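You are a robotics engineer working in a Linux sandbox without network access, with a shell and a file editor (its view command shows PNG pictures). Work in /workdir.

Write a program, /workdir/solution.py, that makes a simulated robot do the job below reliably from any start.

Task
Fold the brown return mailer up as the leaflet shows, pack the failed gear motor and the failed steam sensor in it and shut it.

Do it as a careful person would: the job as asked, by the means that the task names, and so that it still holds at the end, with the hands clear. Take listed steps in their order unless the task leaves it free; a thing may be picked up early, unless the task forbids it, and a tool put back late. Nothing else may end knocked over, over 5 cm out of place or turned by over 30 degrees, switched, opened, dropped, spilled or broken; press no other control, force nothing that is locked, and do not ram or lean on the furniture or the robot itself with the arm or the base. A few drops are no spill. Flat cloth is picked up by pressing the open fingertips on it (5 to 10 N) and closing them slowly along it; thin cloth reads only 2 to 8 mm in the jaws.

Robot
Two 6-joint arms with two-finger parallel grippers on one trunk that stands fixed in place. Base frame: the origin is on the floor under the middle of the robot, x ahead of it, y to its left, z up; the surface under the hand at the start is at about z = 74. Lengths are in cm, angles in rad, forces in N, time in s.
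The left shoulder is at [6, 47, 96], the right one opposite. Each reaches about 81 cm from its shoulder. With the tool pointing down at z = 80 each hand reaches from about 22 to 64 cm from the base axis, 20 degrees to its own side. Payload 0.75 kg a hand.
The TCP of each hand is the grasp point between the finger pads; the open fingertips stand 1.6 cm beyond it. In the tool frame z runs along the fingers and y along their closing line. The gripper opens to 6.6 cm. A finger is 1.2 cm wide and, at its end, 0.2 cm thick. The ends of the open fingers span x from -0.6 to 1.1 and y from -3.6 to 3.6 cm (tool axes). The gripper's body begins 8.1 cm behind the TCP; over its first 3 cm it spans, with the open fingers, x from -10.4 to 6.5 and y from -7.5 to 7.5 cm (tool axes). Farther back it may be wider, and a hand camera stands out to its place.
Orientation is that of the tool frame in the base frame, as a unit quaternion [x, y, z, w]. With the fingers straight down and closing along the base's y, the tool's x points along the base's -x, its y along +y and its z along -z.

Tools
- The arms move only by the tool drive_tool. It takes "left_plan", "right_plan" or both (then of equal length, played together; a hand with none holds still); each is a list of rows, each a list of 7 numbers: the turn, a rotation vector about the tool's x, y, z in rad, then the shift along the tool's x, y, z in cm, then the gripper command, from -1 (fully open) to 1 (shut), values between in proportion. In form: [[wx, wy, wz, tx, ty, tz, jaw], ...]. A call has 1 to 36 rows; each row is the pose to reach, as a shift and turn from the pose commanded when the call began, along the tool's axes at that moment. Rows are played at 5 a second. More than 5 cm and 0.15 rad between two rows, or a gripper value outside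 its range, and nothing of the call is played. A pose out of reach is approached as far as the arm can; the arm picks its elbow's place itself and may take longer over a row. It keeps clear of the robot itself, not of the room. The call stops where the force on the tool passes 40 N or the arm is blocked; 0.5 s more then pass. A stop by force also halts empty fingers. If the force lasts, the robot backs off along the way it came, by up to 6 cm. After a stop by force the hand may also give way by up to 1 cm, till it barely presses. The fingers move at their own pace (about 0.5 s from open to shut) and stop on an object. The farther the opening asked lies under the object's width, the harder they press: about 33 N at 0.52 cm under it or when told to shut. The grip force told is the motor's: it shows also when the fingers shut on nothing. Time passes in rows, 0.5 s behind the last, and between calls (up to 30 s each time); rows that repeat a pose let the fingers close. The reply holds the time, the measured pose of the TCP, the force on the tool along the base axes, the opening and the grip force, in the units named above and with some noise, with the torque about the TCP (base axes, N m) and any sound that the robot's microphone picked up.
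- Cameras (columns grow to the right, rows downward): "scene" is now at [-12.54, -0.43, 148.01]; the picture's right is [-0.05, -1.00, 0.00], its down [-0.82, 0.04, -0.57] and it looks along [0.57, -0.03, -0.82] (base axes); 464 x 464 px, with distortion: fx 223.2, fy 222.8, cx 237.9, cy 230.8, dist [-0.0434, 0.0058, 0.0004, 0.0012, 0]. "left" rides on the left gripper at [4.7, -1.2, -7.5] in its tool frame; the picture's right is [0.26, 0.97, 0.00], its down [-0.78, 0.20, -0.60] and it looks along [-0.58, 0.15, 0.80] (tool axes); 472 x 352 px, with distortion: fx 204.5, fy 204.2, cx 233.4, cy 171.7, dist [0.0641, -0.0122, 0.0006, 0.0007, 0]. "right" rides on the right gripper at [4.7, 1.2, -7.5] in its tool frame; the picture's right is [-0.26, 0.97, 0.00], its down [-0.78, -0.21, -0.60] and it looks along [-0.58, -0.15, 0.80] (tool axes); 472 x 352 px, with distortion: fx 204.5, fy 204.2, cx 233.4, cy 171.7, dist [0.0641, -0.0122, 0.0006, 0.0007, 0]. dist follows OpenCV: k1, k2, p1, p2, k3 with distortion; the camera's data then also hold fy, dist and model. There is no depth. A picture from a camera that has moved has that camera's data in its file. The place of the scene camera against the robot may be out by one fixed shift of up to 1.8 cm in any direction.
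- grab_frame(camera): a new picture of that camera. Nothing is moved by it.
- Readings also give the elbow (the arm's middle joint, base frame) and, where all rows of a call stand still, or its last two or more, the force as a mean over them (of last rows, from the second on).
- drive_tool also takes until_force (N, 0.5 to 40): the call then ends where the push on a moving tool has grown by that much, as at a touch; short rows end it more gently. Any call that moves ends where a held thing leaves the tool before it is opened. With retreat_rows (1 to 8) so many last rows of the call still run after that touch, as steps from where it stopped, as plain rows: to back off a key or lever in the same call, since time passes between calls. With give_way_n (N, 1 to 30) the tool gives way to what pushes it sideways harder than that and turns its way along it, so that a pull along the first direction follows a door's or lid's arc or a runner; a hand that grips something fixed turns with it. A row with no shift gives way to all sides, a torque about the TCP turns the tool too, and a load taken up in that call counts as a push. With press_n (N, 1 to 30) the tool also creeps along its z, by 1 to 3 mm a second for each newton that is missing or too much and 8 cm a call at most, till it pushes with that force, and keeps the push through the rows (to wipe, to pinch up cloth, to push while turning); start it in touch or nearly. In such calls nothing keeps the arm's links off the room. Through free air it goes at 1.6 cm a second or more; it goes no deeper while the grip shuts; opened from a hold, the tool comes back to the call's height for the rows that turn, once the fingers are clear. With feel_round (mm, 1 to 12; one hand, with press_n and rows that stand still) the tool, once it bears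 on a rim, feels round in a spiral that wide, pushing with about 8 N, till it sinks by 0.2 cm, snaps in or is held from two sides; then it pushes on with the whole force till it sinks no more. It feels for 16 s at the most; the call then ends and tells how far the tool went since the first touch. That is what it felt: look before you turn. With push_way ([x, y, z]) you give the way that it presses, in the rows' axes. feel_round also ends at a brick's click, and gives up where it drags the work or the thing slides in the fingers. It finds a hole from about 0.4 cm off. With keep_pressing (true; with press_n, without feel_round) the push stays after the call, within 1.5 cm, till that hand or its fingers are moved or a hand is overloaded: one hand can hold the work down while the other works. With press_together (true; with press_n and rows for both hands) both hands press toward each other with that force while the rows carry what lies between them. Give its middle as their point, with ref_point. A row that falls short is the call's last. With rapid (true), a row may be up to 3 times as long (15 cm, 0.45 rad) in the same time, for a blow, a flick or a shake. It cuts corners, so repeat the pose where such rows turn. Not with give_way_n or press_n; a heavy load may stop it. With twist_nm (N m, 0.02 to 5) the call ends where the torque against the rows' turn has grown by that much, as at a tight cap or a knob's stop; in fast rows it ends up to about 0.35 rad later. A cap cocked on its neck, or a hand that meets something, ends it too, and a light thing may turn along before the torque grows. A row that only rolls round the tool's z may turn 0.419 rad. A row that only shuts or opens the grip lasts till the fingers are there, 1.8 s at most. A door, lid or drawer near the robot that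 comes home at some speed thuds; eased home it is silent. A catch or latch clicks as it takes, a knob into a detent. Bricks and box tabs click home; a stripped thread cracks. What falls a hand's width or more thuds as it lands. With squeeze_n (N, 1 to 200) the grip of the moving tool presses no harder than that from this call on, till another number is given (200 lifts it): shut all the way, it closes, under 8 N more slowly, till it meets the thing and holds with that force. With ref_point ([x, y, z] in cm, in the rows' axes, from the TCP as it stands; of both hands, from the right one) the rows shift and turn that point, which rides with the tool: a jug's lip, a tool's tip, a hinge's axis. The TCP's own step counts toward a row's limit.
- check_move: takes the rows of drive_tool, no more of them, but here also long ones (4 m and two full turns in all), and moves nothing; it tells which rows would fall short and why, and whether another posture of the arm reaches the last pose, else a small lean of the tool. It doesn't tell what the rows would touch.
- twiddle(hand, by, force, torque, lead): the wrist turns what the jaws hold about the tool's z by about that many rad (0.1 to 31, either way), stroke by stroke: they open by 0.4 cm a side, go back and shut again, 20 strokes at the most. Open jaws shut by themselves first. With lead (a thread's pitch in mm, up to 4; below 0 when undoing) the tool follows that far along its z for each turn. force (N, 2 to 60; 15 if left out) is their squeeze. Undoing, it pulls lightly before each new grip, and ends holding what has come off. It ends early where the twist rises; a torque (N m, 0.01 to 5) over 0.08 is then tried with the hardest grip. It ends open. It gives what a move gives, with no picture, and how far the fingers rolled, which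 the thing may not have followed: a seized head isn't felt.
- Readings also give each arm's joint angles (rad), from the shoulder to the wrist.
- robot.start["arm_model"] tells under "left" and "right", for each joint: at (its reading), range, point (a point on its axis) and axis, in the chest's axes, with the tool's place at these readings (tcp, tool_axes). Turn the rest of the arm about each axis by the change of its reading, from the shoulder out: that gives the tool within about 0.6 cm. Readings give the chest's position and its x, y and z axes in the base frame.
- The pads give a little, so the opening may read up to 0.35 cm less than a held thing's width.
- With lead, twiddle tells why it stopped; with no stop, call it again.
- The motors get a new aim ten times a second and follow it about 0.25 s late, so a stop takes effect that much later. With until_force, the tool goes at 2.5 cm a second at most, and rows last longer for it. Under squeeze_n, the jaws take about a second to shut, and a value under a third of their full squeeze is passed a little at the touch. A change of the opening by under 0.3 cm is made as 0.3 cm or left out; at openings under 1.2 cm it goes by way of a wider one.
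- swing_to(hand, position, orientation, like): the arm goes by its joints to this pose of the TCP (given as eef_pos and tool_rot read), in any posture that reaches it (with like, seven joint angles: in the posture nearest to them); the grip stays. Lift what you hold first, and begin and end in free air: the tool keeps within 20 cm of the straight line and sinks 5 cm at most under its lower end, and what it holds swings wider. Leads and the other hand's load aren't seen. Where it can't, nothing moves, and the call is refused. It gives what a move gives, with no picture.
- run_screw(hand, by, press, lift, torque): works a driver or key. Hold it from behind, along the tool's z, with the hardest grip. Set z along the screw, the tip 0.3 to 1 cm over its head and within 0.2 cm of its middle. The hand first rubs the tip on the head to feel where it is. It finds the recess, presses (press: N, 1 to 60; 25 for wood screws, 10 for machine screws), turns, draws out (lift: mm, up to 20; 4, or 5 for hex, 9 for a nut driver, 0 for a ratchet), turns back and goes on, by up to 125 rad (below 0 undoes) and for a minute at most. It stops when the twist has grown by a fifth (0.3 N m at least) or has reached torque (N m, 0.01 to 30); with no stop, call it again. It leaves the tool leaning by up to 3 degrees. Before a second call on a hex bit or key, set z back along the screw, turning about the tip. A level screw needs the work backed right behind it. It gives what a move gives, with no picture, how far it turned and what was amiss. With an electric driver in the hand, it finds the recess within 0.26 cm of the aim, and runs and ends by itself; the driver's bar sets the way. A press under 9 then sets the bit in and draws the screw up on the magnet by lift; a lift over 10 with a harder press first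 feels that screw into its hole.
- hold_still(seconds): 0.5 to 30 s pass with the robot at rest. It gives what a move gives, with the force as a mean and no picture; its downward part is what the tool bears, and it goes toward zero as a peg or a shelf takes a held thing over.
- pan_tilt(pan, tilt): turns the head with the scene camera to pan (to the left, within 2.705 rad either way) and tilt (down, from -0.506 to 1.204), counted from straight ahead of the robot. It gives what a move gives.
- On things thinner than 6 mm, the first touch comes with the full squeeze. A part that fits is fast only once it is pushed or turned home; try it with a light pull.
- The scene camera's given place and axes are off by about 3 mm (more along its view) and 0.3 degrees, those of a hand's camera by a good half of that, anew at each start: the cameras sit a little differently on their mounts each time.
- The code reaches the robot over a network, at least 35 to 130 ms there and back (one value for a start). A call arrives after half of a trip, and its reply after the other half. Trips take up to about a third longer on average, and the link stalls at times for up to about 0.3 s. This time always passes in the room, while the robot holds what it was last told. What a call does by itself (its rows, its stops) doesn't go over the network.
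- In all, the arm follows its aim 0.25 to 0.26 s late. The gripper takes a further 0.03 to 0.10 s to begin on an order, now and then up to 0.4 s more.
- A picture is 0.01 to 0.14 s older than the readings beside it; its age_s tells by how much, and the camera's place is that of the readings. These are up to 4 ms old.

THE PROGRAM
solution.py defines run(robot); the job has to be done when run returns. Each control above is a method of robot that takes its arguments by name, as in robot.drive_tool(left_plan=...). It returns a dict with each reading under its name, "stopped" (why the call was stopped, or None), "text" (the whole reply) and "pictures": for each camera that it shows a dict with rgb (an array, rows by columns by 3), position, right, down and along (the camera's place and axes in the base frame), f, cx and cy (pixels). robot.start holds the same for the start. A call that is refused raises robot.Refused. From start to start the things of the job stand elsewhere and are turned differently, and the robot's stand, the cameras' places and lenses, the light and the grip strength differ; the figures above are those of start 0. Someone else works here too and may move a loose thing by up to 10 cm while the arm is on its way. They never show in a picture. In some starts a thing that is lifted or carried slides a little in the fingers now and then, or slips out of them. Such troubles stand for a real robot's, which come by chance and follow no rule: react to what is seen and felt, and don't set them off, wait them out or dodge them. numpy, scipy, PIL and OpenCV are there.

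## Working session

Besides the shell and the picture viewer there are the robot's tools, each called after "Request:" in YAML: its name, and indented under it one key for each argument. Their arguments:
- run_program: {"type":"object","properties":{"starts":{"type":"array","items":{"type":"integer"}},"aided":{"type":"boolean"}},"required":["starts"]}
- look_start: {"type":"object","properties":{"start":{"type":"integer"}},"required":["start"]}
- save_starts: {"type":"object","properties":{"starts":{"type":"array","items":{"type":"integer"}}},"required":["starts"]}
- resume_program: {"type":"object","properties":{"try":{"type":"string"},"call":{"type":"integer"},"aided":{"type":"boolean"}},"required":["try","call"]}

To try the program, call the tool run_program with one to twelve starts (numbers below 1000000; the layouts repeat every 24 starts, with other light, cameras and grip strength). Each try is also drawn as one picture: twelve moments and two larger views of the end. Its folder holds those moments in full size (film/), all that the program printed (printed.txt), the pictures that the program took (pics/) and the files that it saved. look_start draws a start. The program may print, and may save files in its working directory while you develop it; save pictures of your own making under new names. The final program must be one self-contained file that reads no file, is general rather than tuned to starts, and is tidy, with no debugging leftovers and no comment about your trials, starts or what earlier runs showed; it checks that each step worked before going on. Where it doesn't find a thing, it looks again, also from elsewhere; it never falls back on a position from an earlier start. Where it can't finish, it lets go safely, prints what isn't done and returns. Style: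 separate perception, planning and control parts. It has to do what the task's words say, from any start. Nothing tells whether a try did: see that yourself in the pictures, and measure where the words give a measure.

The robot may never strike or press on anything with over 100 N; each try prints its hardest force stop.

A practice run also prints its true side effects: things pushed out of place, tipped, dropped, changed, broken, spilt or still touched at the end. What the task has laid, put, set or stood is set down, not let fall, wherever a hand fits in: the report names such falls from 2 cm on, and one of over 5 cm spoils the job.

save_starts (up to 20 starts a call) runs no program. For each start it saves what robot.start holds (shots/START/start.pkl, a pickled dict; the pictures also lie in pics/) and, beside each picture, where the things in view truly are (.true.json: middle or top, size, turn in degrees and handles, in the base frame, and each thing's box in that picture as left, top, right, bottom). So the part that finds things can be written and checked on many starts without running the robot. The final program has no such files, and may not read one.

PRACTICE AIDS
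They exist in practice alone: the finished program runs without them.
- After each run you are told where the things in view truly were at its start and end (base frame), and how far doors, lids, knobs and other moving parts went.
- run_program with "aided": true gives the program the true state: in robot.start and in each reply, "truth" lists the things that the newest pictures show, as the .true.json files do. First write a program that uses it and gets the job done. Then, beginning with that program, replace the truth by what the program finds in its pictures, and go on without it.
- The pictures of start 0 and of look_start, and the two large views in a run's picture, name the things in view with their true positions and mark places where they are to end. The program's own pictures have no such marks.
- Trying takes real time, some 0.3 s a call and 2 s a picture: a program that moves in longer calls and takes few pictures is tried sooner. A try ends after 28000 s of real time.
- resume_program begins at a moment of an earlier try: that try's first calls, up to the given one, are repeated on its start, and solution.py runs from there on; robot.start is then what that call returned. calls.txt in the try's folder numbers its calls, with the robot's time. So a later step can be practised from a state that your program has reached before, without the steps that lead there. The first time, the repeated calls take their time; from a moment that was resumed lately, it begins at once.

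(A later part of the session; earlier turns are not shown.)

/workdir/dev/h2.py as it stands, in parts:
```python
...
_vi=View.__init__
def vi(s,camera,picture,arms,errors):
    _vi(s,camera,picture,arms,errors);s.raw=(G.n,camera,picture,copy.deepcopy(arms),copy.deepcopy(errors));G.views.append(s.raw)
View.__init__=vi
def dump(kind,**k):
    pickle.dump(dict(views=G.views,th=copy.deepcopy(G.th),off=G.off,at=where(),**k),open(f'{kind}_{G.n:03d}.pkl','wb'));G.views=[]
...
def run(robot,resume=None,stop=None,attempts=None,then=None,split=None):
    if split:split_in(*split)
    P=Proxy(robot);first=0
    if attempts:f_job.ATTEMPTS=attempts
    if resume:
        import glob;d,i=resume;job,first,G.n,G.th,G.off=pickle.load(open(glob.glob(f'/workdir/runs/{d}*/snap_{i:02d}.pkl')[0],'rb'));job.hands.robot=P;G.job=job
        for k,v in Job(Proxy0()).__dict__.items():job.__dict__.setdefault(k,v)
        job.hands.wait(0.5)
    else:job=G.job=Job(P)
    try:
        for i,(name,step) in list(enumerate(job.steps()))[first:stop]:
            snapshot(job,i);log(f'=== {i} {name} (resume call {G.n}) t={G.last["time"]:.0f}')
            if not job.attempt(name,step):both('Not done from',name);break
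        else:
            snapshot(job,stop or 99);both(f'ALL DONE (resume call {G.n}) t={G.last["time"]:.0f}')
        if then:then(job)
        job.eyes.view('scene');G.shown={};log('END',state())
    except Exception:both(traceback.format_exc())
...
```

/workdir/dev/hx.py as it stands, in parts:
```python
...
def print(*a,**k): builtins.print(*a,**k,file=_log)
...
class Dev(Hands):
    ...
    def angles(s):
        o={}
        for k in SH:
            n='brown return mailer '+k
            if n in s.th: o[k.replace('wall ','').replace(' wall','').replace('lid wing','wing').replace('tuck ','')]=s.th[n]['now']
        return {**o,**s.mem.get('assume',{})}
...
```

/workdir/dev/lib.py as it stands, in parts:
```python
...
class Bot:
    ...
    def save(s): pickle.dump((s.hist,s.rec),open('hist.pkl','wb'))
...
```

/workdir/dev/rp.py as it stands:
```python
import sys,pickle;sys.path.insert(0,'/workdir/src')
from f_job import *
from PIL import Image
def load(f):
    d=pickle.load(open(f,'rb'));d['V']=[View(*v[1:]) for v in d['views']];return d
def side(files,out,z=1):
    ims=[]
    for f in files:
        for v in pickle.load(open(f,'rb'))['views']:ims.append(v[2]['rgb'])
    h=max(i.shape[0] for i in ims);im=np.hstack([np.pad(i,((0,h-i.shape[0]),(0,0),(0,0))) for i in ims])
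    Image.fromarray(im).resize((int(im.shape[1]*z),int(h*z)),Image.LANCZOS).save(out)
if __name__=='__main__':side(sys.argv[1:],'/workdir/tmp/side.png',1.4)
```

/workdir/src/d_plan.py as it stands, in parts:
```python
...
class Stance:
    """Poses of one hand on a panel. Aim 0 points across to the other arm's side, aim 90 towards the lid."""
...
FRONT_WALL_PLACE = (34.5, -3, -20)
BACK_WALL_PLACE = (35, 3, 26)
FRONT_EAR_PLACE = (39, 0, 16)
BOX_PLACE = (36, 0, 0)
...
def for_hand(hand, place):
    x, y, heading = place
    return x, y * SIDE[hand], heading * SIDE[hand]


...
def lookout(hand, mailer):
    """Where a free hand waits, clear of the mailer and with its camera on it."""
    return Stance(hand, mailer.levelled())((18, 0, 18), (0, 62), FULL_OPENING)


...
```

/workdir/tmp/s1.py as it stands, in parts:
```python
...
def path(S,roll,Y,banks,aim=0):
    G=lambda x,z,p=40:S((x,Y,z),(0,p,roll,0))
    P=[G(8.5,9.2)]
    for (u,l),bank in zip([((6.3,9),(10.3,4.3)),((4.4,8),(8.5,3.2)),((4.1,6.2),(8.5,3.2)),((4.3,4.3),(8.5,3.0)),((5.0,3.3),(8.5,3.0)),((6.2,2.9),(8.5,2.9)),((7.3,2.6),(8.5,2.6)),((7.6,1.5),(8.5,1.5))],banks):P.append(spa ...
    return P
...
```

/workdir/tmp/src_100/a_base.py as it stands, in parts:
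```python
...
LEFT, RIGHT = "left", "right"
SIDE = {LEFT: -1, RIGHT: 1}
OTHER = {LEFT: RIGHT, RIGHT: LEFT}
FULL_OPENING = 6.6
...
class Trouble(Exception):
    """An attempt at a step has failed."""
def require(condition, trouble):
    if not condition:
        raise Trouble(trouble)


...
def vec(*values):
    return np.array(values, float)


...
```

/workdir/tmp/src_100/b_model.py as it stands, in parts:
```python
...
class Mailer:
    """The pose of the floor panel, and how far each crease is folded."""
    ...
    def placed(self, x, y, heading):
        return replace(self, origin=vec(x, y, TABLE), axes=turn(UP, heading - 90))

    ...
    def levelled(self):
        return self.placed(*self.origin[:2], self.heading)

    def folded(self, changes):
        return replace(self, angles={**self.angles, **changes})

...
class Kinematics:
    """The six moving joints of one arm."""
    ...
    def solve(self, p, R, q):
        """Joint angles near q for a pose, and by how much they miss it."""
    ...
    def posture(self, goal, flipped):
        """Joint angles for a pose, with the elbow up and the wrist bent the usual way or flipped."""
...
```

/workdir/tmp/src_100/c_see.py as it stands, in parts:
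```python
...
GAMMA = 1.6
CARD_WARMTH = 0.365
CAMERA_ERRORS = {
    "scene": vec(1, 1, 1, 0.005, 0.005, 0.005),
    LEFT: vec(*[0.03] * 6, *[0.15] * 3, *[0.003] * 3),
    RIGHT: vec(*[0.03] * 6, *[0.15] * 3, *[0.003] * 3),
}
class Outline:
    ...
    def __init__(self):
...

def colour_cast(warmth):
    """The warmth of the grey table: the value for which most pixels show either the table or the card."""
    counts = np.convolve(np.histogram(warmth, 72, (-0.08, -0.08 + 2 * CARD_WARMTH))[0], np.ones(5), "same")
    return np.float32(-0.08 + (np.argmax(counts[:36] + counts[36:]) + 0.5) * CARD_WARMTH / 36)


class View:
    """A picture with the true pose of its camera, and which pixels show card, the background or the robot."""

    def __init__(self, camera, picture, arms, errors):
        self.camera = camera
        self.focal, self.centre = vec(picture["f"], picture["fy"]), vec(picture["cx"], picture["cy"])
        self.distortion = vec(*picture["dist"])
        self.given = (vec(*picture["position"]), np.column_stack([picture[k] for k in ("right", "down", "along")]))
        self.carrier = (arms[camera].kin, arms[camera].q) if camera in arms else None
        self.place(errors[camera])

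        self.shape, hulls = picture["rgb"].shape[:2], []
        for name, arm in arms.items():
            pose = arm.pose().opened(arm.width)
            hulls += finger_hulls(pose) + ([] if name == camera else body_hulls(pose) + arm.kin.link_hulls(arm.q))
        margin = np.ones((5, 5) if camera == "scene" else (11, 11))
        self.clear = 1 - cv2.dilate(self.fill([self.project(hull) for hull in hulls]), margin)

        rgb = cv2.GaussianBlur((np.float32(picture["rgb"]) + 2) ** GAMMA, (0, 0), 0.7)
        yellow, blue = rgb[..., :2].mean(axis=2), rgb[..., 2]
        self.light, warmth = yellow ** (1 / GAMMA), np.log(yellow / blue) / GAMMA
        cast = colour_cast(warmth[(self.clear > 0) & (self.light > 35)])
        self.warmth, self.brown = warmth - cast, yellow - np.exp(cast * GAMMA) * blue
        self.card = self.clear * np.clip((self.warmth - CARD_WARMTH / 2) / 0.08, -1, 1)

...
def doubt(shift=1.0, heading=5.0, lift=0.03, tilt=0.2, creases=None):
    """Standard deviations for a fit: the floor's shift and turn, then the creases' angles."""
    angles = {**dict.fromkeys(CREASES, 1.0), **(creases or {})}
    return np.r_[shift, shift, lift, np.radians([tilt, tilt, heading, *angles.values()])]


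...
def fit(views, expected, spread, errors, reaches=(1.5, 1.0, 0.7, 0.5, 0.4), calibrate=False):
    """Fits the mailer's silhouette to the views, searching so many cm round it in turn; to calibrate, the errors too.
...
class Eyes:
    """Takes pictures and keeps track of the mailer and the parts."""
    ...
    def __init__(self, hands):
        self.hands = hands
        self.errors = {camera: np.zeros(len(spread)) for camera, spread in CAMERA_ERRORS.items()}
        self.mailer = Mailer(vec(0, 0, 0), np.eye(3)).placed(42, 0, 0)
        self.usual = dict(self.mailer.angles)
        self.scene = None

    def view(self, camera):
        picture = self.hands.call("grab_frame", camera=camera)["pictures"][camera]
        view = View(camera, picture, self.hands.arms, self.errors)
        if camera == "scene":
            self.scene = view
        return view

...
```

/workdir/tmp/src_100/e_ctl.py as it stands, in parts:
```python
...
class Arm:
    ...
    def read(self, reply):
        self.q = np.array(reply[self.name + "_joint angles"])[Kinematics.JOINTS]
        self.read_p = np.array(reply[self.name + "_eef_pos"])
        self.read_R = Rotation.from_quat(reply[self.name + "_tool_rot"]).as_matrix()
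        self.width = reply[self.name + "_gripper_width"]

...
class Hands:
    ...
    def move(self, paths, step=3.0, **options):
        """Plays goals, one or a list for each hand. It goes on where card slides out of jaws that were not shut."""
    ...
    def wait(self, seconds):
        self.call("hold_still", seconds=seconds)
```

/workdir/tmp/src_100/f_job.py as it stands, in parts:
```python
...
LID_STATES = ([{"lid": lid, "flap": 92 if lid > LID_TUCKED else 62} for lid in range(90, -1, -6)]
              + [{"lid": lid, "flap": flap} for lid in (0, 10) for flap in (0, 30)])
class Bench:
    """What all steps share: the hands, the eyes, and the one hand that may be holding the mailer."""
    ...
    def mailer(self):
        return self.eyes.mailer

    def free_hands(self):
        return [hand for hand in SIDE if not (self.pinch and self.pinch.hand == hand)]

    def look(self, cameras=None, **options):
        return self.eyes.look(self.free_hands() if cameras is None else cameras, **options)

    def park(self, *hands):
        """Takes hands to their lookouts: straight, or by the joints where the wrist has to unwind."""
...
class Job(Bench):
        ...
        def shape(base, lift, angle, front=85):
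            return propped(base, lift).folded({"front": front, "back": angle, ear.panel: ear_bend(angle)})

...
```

```bash
cd /workdir && cat > tmp/dbg.py <<'E'
import sys;sys.path.insert(0,'/workdir/dev')
from rp import *
import c_see
rows=[]
for f in sys.argv[1:]:
    d=load(f);ims=[]
    for v,raw in zip(d['V'],d['views']):
        m=np.uint8((v.card+1)*127)
        rgb=raw[2]['rgb']
        c=np.float32(rgb)+2
        w0=np.log(cv2.GaussianBlur(c**GAMMA,(0,0),.7)[...,:2].mean(2)/cv2.GaussianBlur(c**GAMMA,(0,0),.7)[...,2])/GAMMA
        cast=(w0-v.warmth).mean()
        sel=(v.clear>0)&(v.light>35)
        print(f[-12:],v.camera,'cast',round(float(cast),3),'ag',round(fit([v],d['out'].folded(d['usual']),doubt(3,10,.1,1),d['errors'])[1],2),np.histogram(w0[sel],18,(-0.08,0.65))[0]//100)
        ims.append(np.pad(np.dstack([m]*3),((0,464-m.shape[0]),(0,472-m.shape[1]),(0,0))))
    while len(ims)<3:ims.append(np.zeros_like(ims[0]))
    rows.append(np.hstack(ims))
Image.fromarray(np.vstack(rows)).save('/workdir/tmp/m.png')
E
python tmp/dbg.py runs/102_start86/look_{141,172}.pkl;python tmp/dbg.py runs/102_start86/look_{063,108,160}.pkl; python tmp/dbg.py runs/102_start86/look_{141,172}.pkl >/dev/null
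```

```text
look_141.pkl scene cast 0.25 ag 0.82 [  0   0   0   0   0   0  12 298 534 175 345  63  50  60  39  20  13  23]
look_141.pkl left cast -0.065 ag 0.0 [  0   0   0   0   0   0   7  25  76 243 101  30   4   6  19   4   5  20]
look_172.pkl scene cast 0.25 ag 0.84 [  0   0   0   0   0   1  15 306 545 181 340  65  51  60  41  22  17  35]
look_172.pkl left cast -0.075 ag 0.0 [  0   0   0   0   0   0   6  22  99 220  88  35   6   8  21   5   7  29]
look_172.pkl right cast 0.219 ag 0.83 [  0   0   0   0   0   1  47 278  36  77  18  11   9  13   7  50 131  37]
look_063.pkl scene cast 0.25 ag 0.89 [  0   0   0   0   0   1  15 300 523 171 344  63  54  64  42  22  27  44]
look_063.pkl left cast 0.28 ag 0.92 [  0   0   0   0   0   0   7  15 101 205  32  15   4   3   5   8  11  96]
look_063.pkl right cast 0.209 ag 0.94 [  0   0   0   0   0   0  53 190   7  37  12   6   7  10  18 112 140  20]
look_108.pkl scene cast 0.25 ag 0.9 [  0   0   0   0   0   0  13 302 507 184 355  65  54  61  43  21  20  22]
look_108.pkl left cast 0.28 ag 0.72 [  0   0   0   0   0   0   0   0  63 326  64  15   1   1   2   4  31 320]
look_160.pkl scene cast 0.25 ag 0.81 [  0   0   0   0   0   0  13 292 537 175 345  63  51  60  40  21  13  23]
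look_160.pkl left cast 0.28 ag 0.95 [  0   0   0   0   0   0   7  24 120 222  95  22   4   7  19   4   5  38]
```

View /workdir/tmp/m.png

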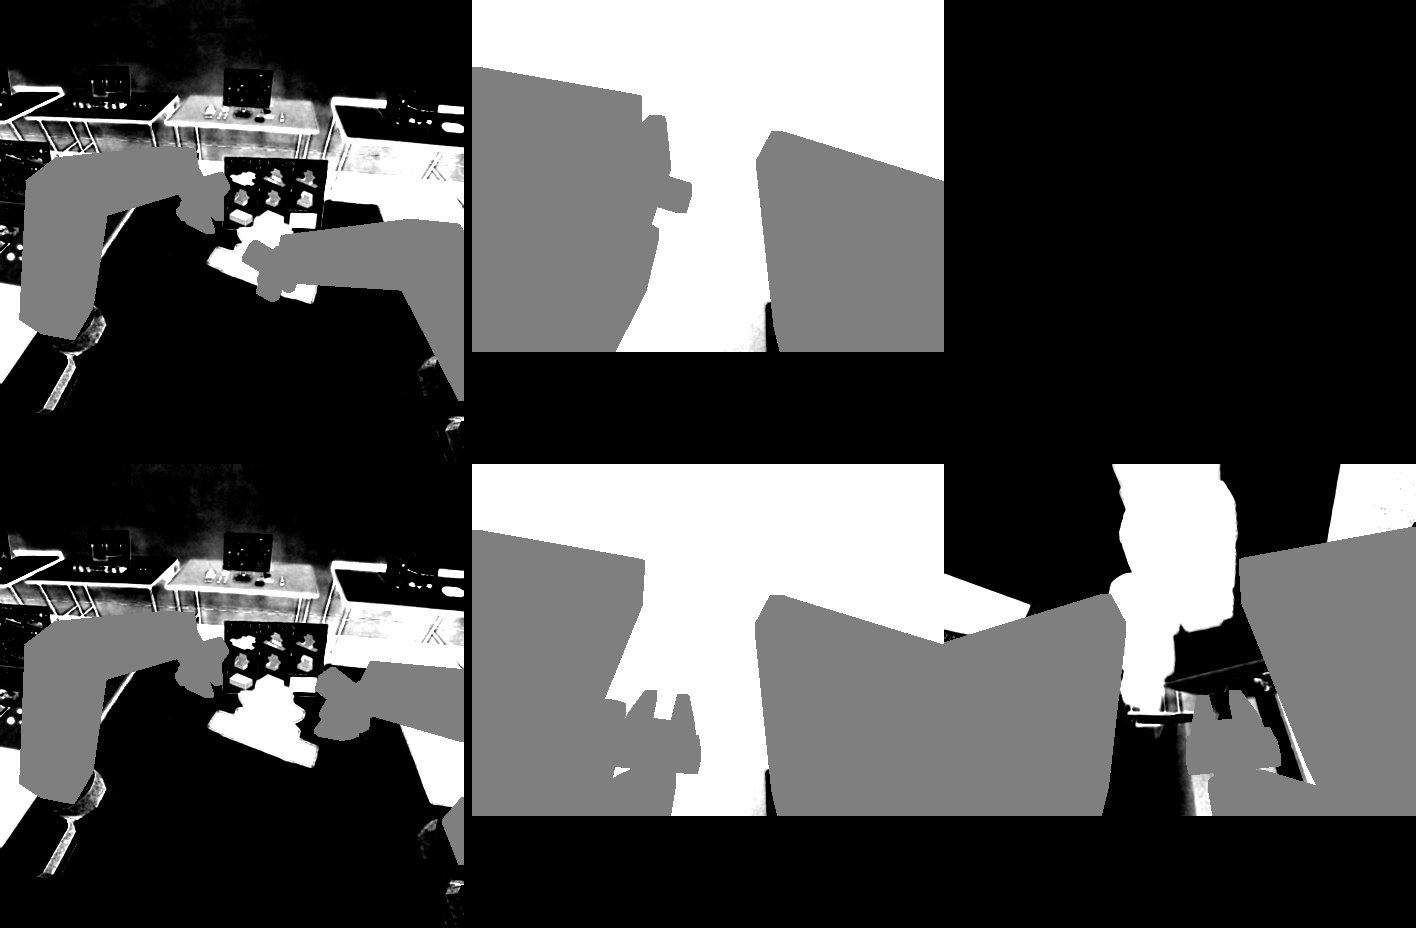

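```bash
cd /workdir && cat > tmp/casts.py <<'E'
import sys;sys.path.insert(0,'/workdir/src')
from f_job import *
import glob,os,pickle
from PIL import Image
def warm(rgb):
    r=cv2.GaussianBlur((np.float32(rgb)+2)**GAMMA,(0,0),.7);y,b=r[...,:2].mean(2),r[...,2]
    return y**(1/GAMMA),np.log(y/b)/GAMMA
H={}
for r in sorted(glob.glob('/workdir/runs/09[12]_start*')+glob.glob('/workdir/runs/10[01]_start*')):
    for cam in('scene','left','right'):
        fs=sorted(glob.glob(r+f'/pics/*_{cam}.png'),key=lambda s:int(os.path.basename(s).split('_')[0]))
        hs=[]
        for f in fs:
            l,w=warm(np.array(Image.open(f).convert('RGB')))
            hs.append(np.histogram(w[l>35],160,(-0.4,1.2))[0])
        H[os.path.basename(r),cam]=(np.array(hs),[os.path.basename(f) for f in fs])
pickle.dump(H,open('/workdir/tmp/H.pkl','wb'))
E
time python tmp/casts.py; python - <<'E'
import pickle,numpy as np
H=pickle.load(open('/workdir/tmp/H.pkl','rb'))
k=np.ones(5)
def est(h,mode):
    c=np.convolve(h,k,'same').astype(float);a,b=c[:-36],c[36:]
    s={'sum':a+b,'prod':a*b,'sqrt':np.sqrt(a)+np.sqrt(b)}[mode]
    return -0.4+(s.argmax()+.5)*.01
runs=sorted({r for r,_ in H})
for r in runs:
    o=r[-7:]
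    for cam in('scene','left','right'):
        hs,_=H[r,cam];t=est(hs.sum(0),'prod');e=np.array([est(h,'prod') for h in hs])
        o+=f' | {t:.2f} [{e.min():.2f} {np.percentile(e,10):.2f} {np.percentile(e,90):.2f} {e.max():.2f}] n{len(hs)}'
    print(o)
E
```

```text
start54 | 0.18 [0.17 0.17 0.18 0.18] n39 | 0.22 [0.21 0.22 0.24 0.24] n37 | 0.16 [0.15 0.16 0.17 0.18] n35
start55 | 0.22 [0.12 0.14 0.22 0.23] n44 | 0.18 [0.16 0.17 0.20 0.23] n42 | 0.12 [-0.24 0.12 0.15 0.15] n43
start56 | 0.15 [0.14 0.15 0.24 0.24] n39 | 0.15 [0.14 0.14 0.16 0.17] n34 | 0.09 [-0.28 0.08 0.09 0.10] n37
start57 | 0.18 [0.18 0.18 0.28 0.28] n39 | 0.20 [0.18 0.19 0.22 0.22] n34 | 0.21 [-0.16 0.20 0.22 0.23] n38
start58 | 0.17 [0.16 0.16 0.26 0.26] n42 | 0.21 [0.20 0.20 0.23 0.23] n34 | 0.15 [-0.22 0.15 0.17 0.24] n42
start59 | 0.23 [0.12 0.12 0.23 0.23] n40 | 0.16 [0.14 0.16 0.19 0.22] n35 | 0.16 [-0.22 0.15 0.17 0.17] n39
start60 | 0.09 [0.09 0.09 0.09 0.09] n40 | 0.11 [0.10 0.11 0.13 0.14] n34 | 0.12 [-0.25 0.11 0.12 0.14] n42
start61 | 0.03 [0.03 0.03 0.15 0.15] n40 | 0.02 [0.02 0.02 0.05 0.05] n37 | 0.01 [-0.36 -0.01 0.02 0.10] n37
start62 | 0.18 [0.08 0.08 0.18 0.18] n41 | 0.11 [0.11 0.11 0.14 0.14] n37 | 0.04 [-0.33 0.04 0.07 0.07] n39
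start63 | 0.18 [0.07 0.07 0.18 0.18] n43 | 0.15 [0.15 0.15 0.16 0.17] n39 | 0.18 [-0.18 0.18 0.20 0.26] n40
start64 | 0.08 [0.07 0.07 0.08 0.08] n42 | 0.03 [0.02 0.03 0.06 0.11] n44 | 0.04 [-0.32 0.04 0.05 0.16] n37
start65 | 0.10 [0.09 0.09 0.20 0.20] n39 | 0.05 [0.04 0.05 0.08 0.08] n34 | 0.24 [-0.12 0.23 0.26 0.26] n37
start66 | 0.18 [0.18 0.18 0.27 0.27] n40 | 0.17 [0.16 0.16 0.18 0.18] n37 | 0.15 [0.14 0.14 0.16 0.22] n35
start67 | 0.10 [0.09 0.09 0.20 0.20] n40 | 0.12 [0.11 0.11 0.15 0.15] n38 | 0.21 [0.20 0.21 0.23 0.23] n34
start68 | 0.24 [0.23 0.23 0.26 0.26] n42 | 0.14 [0.12 0.13 0.16 0.22] n37 | 0.15 [0.15 0.15 0.17 0.17] n37
start69 | 0.15 [0.14 0.15 0.23 0.23] n41 | 0.18 [0.18 0.18 0.20 0.24] n34 | 0.16 [-0.20 0.16 0.18 0.18] n38
start70 | 0.23 [0.14 0.14 0.23 0.23] n42 | 0.16 [0.15 0.16 0.17 0.18] n35 | 0.12 [-0.24 0.12 0.14 0.15] n42
start71 | 0.03 [0.02 0.02 0.03 0.03] n40 | 0.09 [0.08 0.09 0.11 0.11] n37 | 0.08 [-0.28 0.08 0.09 0.19] n35
start72 | 0.11 [0.11 0.11 0.12 0.12] n39 | 0.14 [0.11 0.12 0.15 0.16] n35 | 0.08 [-0.30 0.07 0.08 0.09] n37
start73 | 0.21 [0.20 0.20 0.21 0.21] n40 | 0.19 [0.18 0.18 0.20 0.26] n34 | 0.12 [-0.24 0.11 0.14 0.15] n38
start74 | 0.15 [0.12 0.14 0.22 0.23] n41 | 0.12 [0.11 0.11 0.15 0.15] n34 | 0.18 [0.18 0.18 0.19 0.20] n40
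start75 | 0.22 [0.21 0.21 0.22 0.22] n43 | 0.14 [0.12 0.14 0.15 0.17] n33 | 0.18 [-0.18 0.18 0.19 0.20] n43
start76 | 0.12 [0.12 0.12 0.23 0.23] n39 | 0.14 [0.12 0.12 0.15 0.15] n34 | 0.11 [-0.25 0.10 0.12 0.12] n37
start77 | 0.15 [0.14 0.14 0.22 0.22] n43 | 0.20 [0.19 0.20 0.22 0.31] n38 | 0.18 [0.18 0.18 0.20 0.21] n42
start78 | 0.05 [0.04 0.05 0.07 0.08] n39 | 0.08 [0.08 0.08 0.15 0.17] n38 | 0.08 [0.07 0.08 0.09 0.09] n35
start79 | 0.17 [0.16 0.16 0.17 0.17] n39 | 0.19 [0.18 0.18 0.20 0.21] n34 | 0.21 [-0.16 0.20 0.22 0.22] n39
start80 | 0.09 [0.08 0.09 0.10 0.11] n39 | 0.14 [0.12 0.14 0.15 0.16] n34 | 0.14 [-0.24 0.13 0.15 0.16] n38
start81 | 0.19 [0.09 0.10 0.19 0.19] n40 | 0.09 [0.08 0.09 0.11 0.11] n36 | 0.09 [-0.27 0.09 0.10 0.11] n38
start82 | 0.18 [0.17 0.17 0.18 0.18] n40 | 0.24 [0.22 0.23 0.26 0.27] n35 | 0.20 [-0.17 0.19 0.21 0.29] n38
start83 | 0.18 [0.18 0.18 0.18 0.18] n40 | 0.03 [0.02 0.03 0.06 0.07] n34 | 0.05 [-0.31 0.05 0.07 0.15] n39
start84 | 0.19 [0.18 0.18 0.28 0.28] n39 | 0.19 [0.19 0.19 0.22 0.22] n35 | 0.12 [-0.25 0.11 0.14 0.15] n39
start85 | 0.09 [0.08 0.08 0.10 0.10] n40 | 0.09 [0.08 0.09 0.11 0.12] n36 | 0.05 [-0.31 0.05 0.07 0.08] n37
start86 | 0.26 [0.26 0.26 0.27 0.27] n17 | 0.30 [0.28 0.29 0.30 0.31] n22 | 0.21 [0.19 0.20 0.22 0.22] n19
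start87 | 0.18 [0.17 0.17 0.18 0.18] n39 | 0.18 [0.18 0.18 0.20 0.20] n35 | 0.14 [-0.23 0.12 0.16 0.17] n36
start88 | 0.30 [0.22 0.22 0.30 0.30] n39 | 0.22 [0.21 0.21 0.25 0.29] n38 | 0.21 [-0.15 0.21 0.23 0.23] n35
start89 | 0.15 [0.14 0.14 0.15 0.15] n40 | 0.18 [0.17 0.18 0.19 0.20] n35 | 0.18 [-0.20 0.17 0.18 0.19] n37
start90 | 0.24 [0.18 0.18 0.26 0.26] n40 | 0.18 [0.17 0.18 0.19 0.19] n37 | 0.17 [0.16 0.16 0.18 0.23] n37
start91 | 0.15 [0.14 0.15 0.15 0.16] n41 | 0.16 [0.15 0.16 0.18 0.18] n38 | 0.14 [0.11 0.12 0.15 0.15] n36
start92 | 0.15 [0.15 0.15 0.16 0.16] n39 | 0.11 [0.10 0.11 0.13 0.17] n38 | 0.05 [0.05 0.05 0.08 0.08] n35
start93 | 0.16 [0.15 0.15 0.16 0.16] n42 | 0.08 [0.07 0.08 0.09 0.10] n34 | 0.12 [-0.25 0.12 0.14 0.15] n42
start94 | 0.16 [0.16 0.16 0.17 0.17] n39 | 0.16 [0.15 0.15 0.17 0.18] n34 | 0.17 [-0.21 0.16 0.18 0.18] n39
start95 | 0.12 [0.12 0.12 0.14 0.14] n40 | 0.15 [0.14 0.15 0.17 0.18] n37 | 0.10 [-0.27 0.09 0.11 0.18] n35
start96 | 0.08 [0.08 0.08 0.19 0.19] n41 | 0.04 [0.03 0.04 0.07 0.07] n38 | 0.08 [-0.30 0.07 0.08 0.09] n37
start97 | 0.14 [0.12 0.12 0.15 0.16] n40 | 0.10 [0.09 0.10 0.14 0.15] n34 | 0.08 [-0.30 0.08 0.09 0.09] n38
real	1m24.308s
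user	1m18.074s
sys	0m3.666s
```

```bash
cd /workdir && python - <<'E'
p='src/c_see.py'
t=open(p).read()
def sub(a,b):
    global t
    assert t.count(a)==1,a
    t=t.replace(a,b)
sub('''def colour_cast(warmth):
    """The warmth of the grey table: the value for which most pixels show either the table or the card."""
    counts = np.convolve(np.histogram(warmth, 72, (-0.08, -0.08 + 2 * CARD_WARMTH))[0], np.ones(5), "same")
    return np.float32(-0.08 + (np.argmax(counts[:36] + counts[36:]) + 0.5) * CARD_WARMTH / 36)
''','''def colour_cast(warmth, guess):
    """The warmth of the grey table: the value near a guess for which most pixels show either the table or the card."""
    levels = guess + np.arange(-20, 57) * CARD_WARMTH / 36
    counts = np.diff(np.searchsorted(np.sort(warmth), levels[:, None] + (-0.025, 0.025)))[:, 0]
    return np.float32(levels[np.argmax(counts[:-36] + counts[36:])])
''')
sub('''    def __init__(self, camera, picture, arms, errors):''','''    def __init__(self, camera, picture, arms, errors, usual_cast):''')
sub('''        cast = colour_cast(warmth[(self.clear > 0) & (self.light > 35)])
        self.warmth, self.brown = warmth - cast, yellow - np.exp(cast * GAMMA) * blue
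''','''        self.cast = colour_cast(warmth[(self.clear > 0) & (self.light > 35)], usual_cast)
        self.warmth, self.brown = warmth - self.cast, yellow - np.exp(self.cast * GAMMA) * blue
''')
sub('''CARD_WARMTH = 0.365
''','''CARD_WARMTH = 0.365
INDOOR_CAST = 0.15
''')
sub('''        self.mailer = Mailer(vec(0, 0, 0), np.eye(3)).placed(42, 0, 0)
''','''        self.casts = {camera: [INDOOR_CAST] for camera in CAMERA_ERRORS}
        self.mailer = Mailer(vec(0, 0, 0), np.eye(3)).placed(42, 0, 0)
''')
sub('''        view = View(camera, picture, self.hands.arms, self.errors)
''','''        view = View(camera, picture, self.hands.arms, self.errors, np.median(self.casts[camera]))
        self.casts[camera].append(view.cast)
''')
open(p,'w').write(t)
p='dev/h2.py'
t=open(p).read()
sub('''def vi(s,camera,picture,arms,errors):
    _vi(s,camera,picture,arms,errors);''','''def vi(s,camera,picture,arms,errors,cast):
    _vi(s,camera,picture,arms,errors,cast);''')
sub('''        job.hands.wait(0.5)''','''        job.eyes.__dict__.setdefault('casts',{c:[0.15] for c in CAMERA_ERRORS});job.hands.wait(0.5)''')
open(p,'w').write(t)
p='dev/rp.py'
t=open(p).read()
sub("View(*v[1:])","View(*v[1:],0.15)")
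open(p,'w').write(t)
E
grep -n "View(" dev/*.py src/*.py | grep -v "^dev/\(fit\|lib\|srch\)" | cut -c1-140
cat > tmp/castchk.py <<'E'
import sys,glob,os,pickle;sys.path.insert(0,'/workdir/src')
from f_job import *
import c_see
new=c_see.colour_cast
def old(warmth):
    counts = np.convolve(np.histogram(warmth, 72, (-0.08, -0.08 + 2 * CARD_WARMTH))[0], np.ones(5), "same")
    return np.float32(-0.08 + (np.argmax(counts[:36] + counts[36:]) + 0.5) * CARD_WARMTH / 36)
L=[]
def both(w,g):
    r=new(w,g);L.append((old(w),r));return r
c_see.colour_cast=both
for r in sorted(glob.glob('/workdir/runs/*')):
    fs=sorted([f for k in('cal','look','part','sight','inbox') for f in glob.glob(r+f'/{k}_*.pkl')],key=lambda s:int(s[-7:-4]))
    if len(fs)<15:continue
    C={c:[0.15] for c in CAMERA_ERRORS};D={c:[] for c in C}
    try:
        for f in fs:
            for v in pickle.load(open(f,'rb'))['views']:
                V=View(*v[1:],np.median(C[v[1]]));C[v[1]].append(V.cast);D[v[1]].append(L[-1])
    except Exception as e:print(r,'ERR',repr(e)[:60]);continue
    o=os.path.basename(r)
    for c in C:
        d=np.array(D[c]).reshape(-1,2)
        if len(d):o+=f' | old {d[:,0].min():.2f}..{d[:,0].max():.2f} new {d[:,1].min():.2f}..{d[:,1].max():.2f} d{abs(d[:,0]-d[:,1]).max():.2f}'
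    print(o,flush=True)
E
time python tmp/castchk.py
```

```text
dev/rp.py:5:    d=pickle.load(open(f,'rb'));d['V']=[View(*v[1:],0.15) for v in d['views']];return d
src/c_see.py:326:        view = View(camera, picture, self.hands.arms, self.errors, np.median(self.casts[camera]))
073_start2 | old 0.10..0.10 new 0.10..0.10 d0.01 | old 0.08..0.10 new 0.08..0.09 d0.01 | old 0.10..0.12 new 0.10..0.11 d0.01
073_start23 | old 0.16..0.16 new 0.16..0.16 d0.00 | old 0.17..0.17 new 0.16..0.18 d0.01 | old 0.09..0.10 new 0.08..0.10 d0.01
075_start2 | old 0.10..0.10 new 0.10..0.10 d0.01 | old 0.08..0.10 new 0.08..0.10 d0.01 | old 0.10..0.12 new 0.10..0.12 d0.01
075_start23 | old 0.16..0.16 new 0.16..0.16 d0.00 | old 0.17..0.18 new 0.16..0.18 d0.01 | old 0.09..0.10 new 0.08..0.10 d0.01
076_start17 | old 0.14..0.14 new 0.14..0.14 d0.01 | old 0.16..0.18 new 0.15..0.18 d0.01 | old 0.14..0.16 new 0.14..0.16 d0.01
076_start2 | old 0.10..0.10 new 0.10..0.10 d0.01 | old 0.08..0.09 new 0.08..0.09 d0.00 | old 0.10..0.12 new 0.10..0.11 d0.01
080_start16 | old 0.18..0.18 new 0.18..0.19 d0.01 | old 0.15..0.17 new 0.15..0.17 d0.01 | old 0.11..0.13 new 0.11..0.13 d0.01
080_start2 | old 0.10..0.10 new 0.10..0.10 d0.01 | old 0.08..0.11 new 0.08..0.10 d0.01 | old 0.10..0.12 new 0.10..0.11 d0.01
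086_start24 | old 0.14..0.14 new 0.13..0.14 d0.01 | old 0.12..0.13 new 0.11..0.13 d0.01 | old 0.15..0.17 new 0.15..0.17 d0.01
086_start25 | old 0.09..0.09 new 0.09..0.09 d0.00 | old 0.08..0.11 new 0.08..0.10 d0.01 | old 0.03..0.05 new 0.02..0.04 d0.01
086_start27 | old 0.12..0.12 new 0.11..0.12 d0.00 | old 0.13..0.15 new 0.13..0.14 d0.01 | old 0.13..0.15 new 0.12..0.14 d0.01
086_start28 | old 0.18..0.18 new 0.18..0.18 d0.00 | old 0.15..0.17 new 0.14..0.17 d0.01 | old 0.17..0.19 new 0.17..0.19 d0.01
086_start30 | old 0.11..0.11 new 0.11..0.11 d0.00 | old 0.16..0.17 new 0.16..0.17 d0.01 | old 0.11..0.13 new 0.11..0.12 d0.01
086_start31 | old 0.18..0.18 new 0.18..0.18 d0.00 | old 0.07..0.09 new 0.07..0.09 d0.01 | old 0.14..0.15 new 0.13..0.14 d0.01
086_start35 | old 0.16..0.16 new 0.16..0.17 d0.01 | old 0.14..0.16 new 0.14..0.17 d0.01 | old 0.23..0.25 new 0.23..0.26 d0.01
086_start37 | old 0.05..0.05 new 0.04..0.04 d0.01 | old 0.11..0.19 new 0.11..0.19 d0.01 | old 0.12..0.14 new 0.12..0.14 d0.01
087_start38 | old 0.14..0.14 new 0.13..0.14 d0.01 | old 0.10..0.11 new 0.09..0.10 d0.01 | old 0.15..0.16 new 0.14..0.16 d0.01
087_start39 | old 0.21..0.21 new 0.21..0.21 d0.00 | old 0.14..0.16 new 0.13..0.16 d0.01 | old 0.17..0.18 new 0.16..0.18 d0.01
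087_start40 | old 0.05..0.05 new 0.05..0.05 d0.00 | old 0.06..0.08 new 0.06..0.07 d0.01 | old -0.00..0.01 new -0.01..0.01 d0.01
087_start41 | old 0.14..0.15 new 0.14..0.14 d0.01 | old 0.13..0.15 new 0.13..0.15 d0.01 | old 0.09..0.10 new 0.08..0.10 d0.01
087_start42 | old 0.17..0.18 new 0.17..0.17 d0.01 | old 0.14..0.16 new 0.13..0.16 d0.01 | old 0.16..0.18 new 0.16..0.18 d0.01
087_start43 | old 0.09..0.09 new 0.09..0.09 d0.00 | old 0.04..0.05 new 0.03..0.05 d0.01 | old 0.09..0.10 new 0.08..0.09 d0.01
087_start44 | old 0.11..0.11 new 0.10..0.11 d0.01 | old 0.11..0.13 new 0.11..0.13 d0.01 | old 0.10..0.12 new 0.10..0.12 d0.01
087_start45 | old 0.18..0.19 new 0.18..0.19 d0.01 | old 0.16..0.18 new 0.16..0.18 d0.01 | old 0.20..0.21 new 0.20..0.22 d0.01
087_start46 | old 0.17..0.17 new 0.16..0.17 d0.01 | old 0.15..0.16 new 0.15..0.17 d0.01 | old 0.12..0.14 new 0.12..0.14 d0.01
087_start47 | old 0.13..0.13 new 0.12..0.12 d0.01 | old 0.09..0.10 new 0.08..0.10 d0.01 | old 0.10..0.11 new 0.09..0.10 d0.01
087_start50 | old 0.11..0.11 new 0.10..0.10 d0.01 | old 0.24..0.26 new 0.24..0.26 d0.01 | old 0.08..0.09 new 0.08..0.09 d0.01
087_start53 | old 0.16..0.16 new 0.16..0.17 d0.01 | old 0.19..0.21 new 0.18..0.21 d0.01 | old 0.11..0.13 new 0.10..0.12 d0.01
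089_start42 | old 0.17..0.18 new 0.17..0.17 d0.01 | old 0.14..0.15 new 0.14..0.15 d0.00 | old 0.17..0.18 new 0.17..0.18 d0.01
093_start63 | old 0.07..0.07 new 0.06..0.07 d0.01 | old 0.14..0.16 new 0.13..0.16 d0.01 | old 0.17..0.19 new 0.17..0.20 d0.01
093_start65 | old 0.10..0.10 new 0.10..0.10 d0.01 | old 0.05..0.07 new 0.04..0.06 d0.01 | old 0.23..0.25 new 0.23..0.25 d0.01
098_start65 | old 0.10..0.11 new 0.10..0.10 d0.01 | old 0.06..0.06 new 0.05..0.06 d0.01 | old 0.24..0.24 new 0.23..0.25 d0.01
102_start86 | old 0.25..0.25 new 0.25..0.25 d0.00 | old -0.07..0.28 new 0.28..0.30 d0.38 | old 0.20..0.22 new 0.20..0.22 d0.01
real	0m29.742s
user	0m26.260s
sys	0m1.927s
```

```bash
cd /workdir && grep -n "^def lookout" -A14 src/d_plan.py; grep -n "^def search_poses" -A10 src/d_plan.py; grep -n "^def side_view" -A6 src/d_plan.py;grep -n "^class Stance" -A45 src/d_plan.py; grep -n "^SURVEY" -A5 src/d_plan.py; grep -n "self.look(" src/f_job.py | cut -c1-150; grep -n "def reach" -A22 src/e_ctl.py
```

```text
137:def lookout(hand, mailer):
138-    """Where a free hand waits, clear of the mailer and with its camera on it."""
139-    return Stance(hand, mailer.levelled())((18, 0, 18), (0, 62), FULL_OPENING)
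140-
141-
142-def nearer_hand(point):
143-    return LEFT if point[1] > 0 else RIGHT
144-
145-
146-def in_the_way(point):
147-    return abs(point[1]) < 36 or point[0] > 49
148-
149-
150-def is_at(mailer, place, distance, degrees):
151-    return np.linalg.norm(mailer.origin[:2] - place[:2]) < distance and abs(mailer.heading - place[2]) < degrees
154:def search_poses(hand):
155-    """Poses from which a hand's camera sees its side of the table."""
156-    return [Stance(hand, table_frame((x, -y * SIDE[hand]), 0))((0, 0, 16), (0, 85), FULL_OPENING)
157-            for x, y in ((44, 42), (54, 40), (35, 42), (44, 54))]
158-
159-
160-def edge_clamp(stance, x, tilt, z=0.35, opening=FULL_OPENING):
161-    """One fingertip on the floor panel and the other at the front wall's edge, tilted so that the edge rises."""
162-    return stance((x, EDGE_CLAMP_Y, z), (0, 88, 0, -tilt), opening, AFT)
163-
164-
355:def side_view(hand, mailer):
356-    """The pose from which a hand's camera looks along the top of the box."""
357-    return Stance(hand, mailer)((20, -1, 5.5), (0, 45), FULL_OPENING)
358-
359-
360-def on_lid(stance, z):
361-    """The shut fingers over the front edge of the shut lid."""
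20:class Stance:
21-    """Poses of one hand on a panel. Aim 0 points across to the other arm's side, aim 90 towards the lid."""
22-
23-    def __init__(self, hand, mailer, panel="floor"):
24-        self.hand = hand
25-        self.axes, self.origin = mailer.frames()[panel]
26-        self.mirror = vec(SIDE[hand], 1, 1)
27-
28-    def way(self, *v):
29-        return self.axes @ (self.mirror * v)
30-
31-    def orientation(self, aim, pitch, roll=0, bank=0):
32-        if self.hand == RIGHT:
33-            aim, roll, bank = 180 - aim, -roll, -bank
34-        return self.axes @ attitude(aim, pitch, roll, bank)
35-
36-    def tip_offset(self, R, opening, finger):
37-        """From the TCP to the fingertip that lies farthest along `finger` (None: between the tips)."""
38-        sign = 0 if finger is None else np.sign(R[:, 1] @ self.way(*finger))
39-        return R @ vec(0, sign * opening / 2, TIP_AHEAD)
40-
41-    def __call__(self, tip, pose, opening=0.0, finger=None):
42-        R = self.orientation(*pose)
43-        return Goal(self.origin + self.way(*tip) - self.tip_offset(R, opening, finger), R, opening)
44-
45-    def local(self, point):
46-        return self.mirror * (self.axes.T @ (point - self.origin))
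47-
48-    def tip(self, arm, finger=None):
49-        pose = arm.pose()
50-        return self.local(pose.p + self.tip_offset(pose.R, arm.width, finger))
51-
52-
53-@dataclass(frozen=True)
54-class Pinch:
55-    """A grip on a panel by its faces: the fingertips' place on the flat blank, and the fingers' slope to its X."""
56-    hand: str
57-    panel: str
58-    x: float
59-    y: float
60-    slope: float
61-    layers: int = 1
62-
63-    def goal(self, mailer, opening=0.0):
64-        pose = (0, self.slope, 0, -90 * np.sign(self.y))
65-        return Stance(self.hand, mailer, self.panel)((self.x, self.y, self.layers * MID), pose, opening)
104:SURVEY = [((15, 0, 16), (0, 85, 0)), ((15, 8, 14), (-15, 75, 0)), ((15, -4, 10), (5, 80, 20)),
105-          ((18, 0, 7), (0, 80, 70)), ((16, 2, 8), (-15, 60, 0)), ((20, 0, 10), (0, 55, -45)),
106-          ((14, 6, 9), (-25, 35, -30))]
107-
108-
109-def for_hand(hand, place):
60:        goal = pinch.goal(self.look(), 3.5)
204:            self.take(replace(first_pinch(plan_scoop(self.kins, self.look().levelled())[0]), y=-9.3))
208:        self.eyes.expect({"front": self.look(unknown=unknown).angles["front"]})
211:            self.eyes.expect({"front": self.look(unknown=unknown).angles["front"]})
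218:        self.pinch = replace(self.pinch, x=self.pinch.as_taken(self.look(), self.hands[hand]).x)
241:        seen = self.look(aloft=True)
246:        seen = self.look(aloft=True)
268:        seen = self.look(unknown=trials(back=range(0, 100, 8)))
273:        stance = Stance(hand, self.look(), sweep.panel)
300:        require(self.look([], unknown=[{outer: angle} for angle in (0, 40, 85)]).angles[outer] > 65,
345:            seen = self.look(unknown=states)
446:        self.look([OTHER[hand]])
468:            self.hands.swing(self.over_box.hand, self.over_box.beside(self.look().levelled()))
501:        if not is_at(self.look(), BOX_PLACE, 2, 5):
503:            self.look()
516:        seen = self.look([RIGHT], unknown=trials(flap=range(0, 130, 15)))
530:        seen = self.look([LEFT], unknown=LID_STATES)
570:        self.hands.reach({RIGHT: side_view(RIGHT, self.look(unknown=LID_STATES).levelled())}, corrections=0)
571:        seen = self.look(unknown=LID_STATES)
168:    def reach(self, paths, step=3.0, within=0.15, corrections=1):
169-        """Like move, but corrects until the tools are measured to be at the last goals."""
170-        paths = as_lists(paths)
171-        for _ in range(1 + corrections):
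172-            for name in paths:
173-                self[name].rebase()
174-            self.move(paths, step)
175-            paths = {name: path[-1:] for name, path in paths.items() if self.miss(name, path[-1]) > within}
176-            if not paths:
177-                break
178-
179-    def descend(self, name, goal, heights):
180-        """Comes down to a goal by way of these heights above it, and corrects at each without turning back."""
181-        for height in (*heights, 0):
182-            self.reach({name: goal.shifted(height * UP)}, corrections=0)
183-
184-    def miss(self, name, goal):
185-        pose = self[name].pose()
186-        return max(np.linalg.norm(pose.p - goal.p), 4 * np.linalg.norm(rotvec(pose.R.T @ goal.R)))
187-
188-    def keep_pressing(self, name, newtons):
189-        """Pushes down with a force that stays until this hand is moved."""
190-        arm = self[name]
```

```bash
cd /workdir && head -20 src/a_base.py | grep -n "import" ; python - <<'E'
def edit(p,pairs):
    t=open(p).read()
    for a,b,*n in pairs:
        assert t.count(a)==(n[0] if n else 1),(a,t.count(a))
        t=t.replace(a,b)
    open(p,'w').write(t)
edit('src/d_plan.py',[('''    return Stance(hand, mailer.levelled())((18, 0, 18), (0, 62), FULL_OPENING)
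''','''    return Stance(hand, mailer.levelled())((18, 0, 18), (0, 62), FULL_OPENING)


def high_lookout(hand, mailer):
    """A second place from which to look, with more of the table and less of the room behind the mailer."""
    return Stance(hand, mailer.levelled())((18, -2, 22), (0, 74), FULL_OPENING)
''')])
edit('src/f_job.py',[('''    def look(self, cameras=None, **options):
        return self.eyes.look(self.free_hands() if cameras is None else cameras, **options)
''','''    def look(self, unknown=()):
        """Measures the mailer from where the free hands wait or, failing that, from higher up."""
        cameras = self.free_hands()
        with suppress(Trouble):
            return self.eyes.look(cameras, unknown)
        self.hands.move({hand: high_lookout(hand, self.mailer) for hand in cameras})
        try:
            return self.eyes.look(cameras, unknown)
        finally:
            self.park()
'''),
('self.look(aloft=True)','self.eyes.look([hand], aloft=True)',2),
('''        require(self.look([], unknown=[{outer: angle} for angle in (0, 40, 85)]).angles[outer] > 65,
''','''        require(self.eyes.look([], unknown=[{outer: angle} for angle in (0, 40, 85)]).angles[outer] > 65,
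'''),
('self.look([OTHER[hand]])','self.eyes.look([OTHER[hand]])'),
('self.look([RIGHT], ','self.eyes.look([RIGHT], '),
('self.look([LEFT], ','self.eyes.look([LEFT], '),
('''        seen = self.look(unknown=LID_STATES)
''','''        seen = self.eyes.look([LEFT, RIGHT], unknown=LID_STATES)
'''),
])
E
grep -n "^SIDE\|^LEFT" src/a_base.py src/b_model.py; sed -n 1,32p src/a_base.py; cat > tmp/hl.py <<'E'
import sys,pickle;sys.path.insert(0,'/workdir/src')
from f_job import *
st=pickle.load(open('/workdir/shots/23/start.pkl','rb'));K={h:Kinematics(st['arm_model'][h],vec(0,0,96)) for h in SIDE}
M=Mailer(vec(0,0,0),np.eye(3))
for h in SIDE:
  P=[BOX_PLACE]+[for_hand(k,p) for k in SIDE for p in(FRONT_WALL_PLACE,BACK_WALL_PLACE,FRONT_EAR_PLACE)]+[(x,y,a) for x in(33,40) for y in(-13,8) for a in(-38,38)]
  for p in P:
    m=M.placed(*p);o=[]
    q=K[h].posture(lookout(h,M.placed(37,0,0)),False)
    for g in (lookout(h,m),high_lookout(h,m)):
        for _ in range(3):q,e=K[h].solve(g.p,g.R,q)
        o.append((round(float(e),2),int(np.degrees(np.minimum(q-K[h].range[:,0],K[h].range[:,1]-q)).min()),int(np.degrees(q[4]))))
    print(h,p,o)
E
python tmp/hl.py
```

```text
6:from dataclasses import dataclass, field, replace
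7:from functools import partial
9:import cv2
10:import numpy as np
11:from scipy.spatial.transform import Rotation
src/a_base.py:13:LEFT, RIGHT = "left", "right"
src/a_base.py:14:SIDE = {LEFT: -1, RIGHT: 1}
"""Folds the return mailer up, packs the failed gear motor and steam sensor in it, and shuts it.

The parts of this file: geometry, models of the mailer and the robot, perception, planning, control, and the job.
Lengths are in cm and forces in N; angles are in degrees unless they are joint angles or rotation vectors.
"""
from dataclasses import dataclass, field, replace
from functools import partial

import cv2
import numpy as np
from scipy.spatial.transform import Rotation

LEFT, RIGHT = "left", "right"
SIDE = {LEFT: -1, RIGHT: 1}
OTHER = {LEFT: RIGHT, RIGHT: LEFT}
FULL_OPENING = 6.6
TIP_AHEAD = 1.6
ATTEMPTS = 4
TABLE = 74.0
TABLE_FRONT = 25.0
UP = np.array([0.0, 0.0, 1.0])
DOWN = -UP


class Trouble(Exception):
    """An attempt at a step has failed."""


def require(condition, trouble):
    if not condition:
        raise Trouble(trouble)

left (36, 0, 0) [(0.0, 64, 50), (0.0, 62, 63)]
left (34.5, 3, 20) [(0.0, 45, 35), (0.0, 58, 55)]
left (35, -3, -26) [(0.0, 41, 73), (0.0, 47, 78)]
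left (39, 0, -16) [(0.0, 47, 67), (0.0, 51, 74)]
left (34.5, -3, -20) [(0.0, 48, 66), (0.0, 52, 73)]
left (35, 3, 26) [(0.0, 44, 32), (0.0, 58, 55)]
left (39, 0, 16) [(0.0, 58, 39), (0.0, 67, 58)]
left (33, -13, -38) [(0.01, 12, 95), (0.01, 17, 101)]
left (33, -13, 38) [(0.0, 58, 39), (0.0, 53, 63)]
left (33, 8, -38) [(0.0, 43, 82), (0.01, 43, 82)]
left (33, 8, 38) [(0.0, 34, 32), (0.0, 49, 55)]
left (40, -13, -38) [(4.74, 2, 102), (4.4, 5, 107)]
left (40, -13, 38) [(0.0, 54, 39), (0.0, 48, 64)]
left (40, 8, -38) [(0.0, 28, 92), (0.01, 34, 91)]
left (40, 8, 38) [(0.0, 41, 31), (0.0, 56, 54)]
right (36, 0, 0) [(0.0, 64, 50), (0.0, 62, 63)]
right (34.5, 3, 20) [(0.0, 48, 66), (0.0, 52, 73)]
right (35, -3, -26) [(0.0, 44, 32), (0.0, 58, 55)]
right (39, 0, -16) [(0.0, 58, 39), (0.0, 67, 58)]
right (34.5, -3, -20) [(0.0, 45, 35), (0.0, 58, 55)]
right (35, 3, 26) [(0.0, 41, 73), (0.0, 47, 78)]
right (39, 0, 16) [(0.0, 47, 67), (0.0, 51, 74)]
right (33, -13, -38) [(0.0, 28, 35), (0.0, 42, 57)]
right (33, -13, 38) [(0.0, 42, 83), (0.01, 43, 82)]
right (33, 8, -38) [(0.0, 63, 36), (0.0, 62, 59)]
right (33, 8, 38) [(0.0, 25, 86), (0.0, 31, 90)]
right (40, -13, -38) [(0.0, 36, 33), (0.0, 50, 55)]
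right (40, -13, 38) [(0.0, 32, 92), (0.01, 35, 90)]
right (40, 8, -38) [(0.0, 61, 35), (0.0, 57, 60)]
right (40, 8, 38) [(2.29, 3, 105), (1.8, 5, 110)]
```

```bash
cd /workdir && sed -i 's/^from dataclasses import dataclass, field, replace/from contextlib import suppress\nfrom dataclasses import dataclass, field, replace/' src/a_base.py && cat > solution.py <<'E'
import sys; sys.path.insert(0,'/workdir/dev')
import h2,c_see,f_job,inspect
_l=c_see.Eyes.look
first=inspect.getsourcelines(f_job.Bench.look)[1]
def look(s,*a,**k):
    f=sys._getframe(1)
    if f.f_code is f_job.Bench.look.__code__ and f.f_lineno-first<5: raise f_job.Trouble('forced')
    return _l(s,*a,**k)
c_see.Eyes.look=look
def run(robot): h2.run(robot)
E
```

```text
(no output)
```

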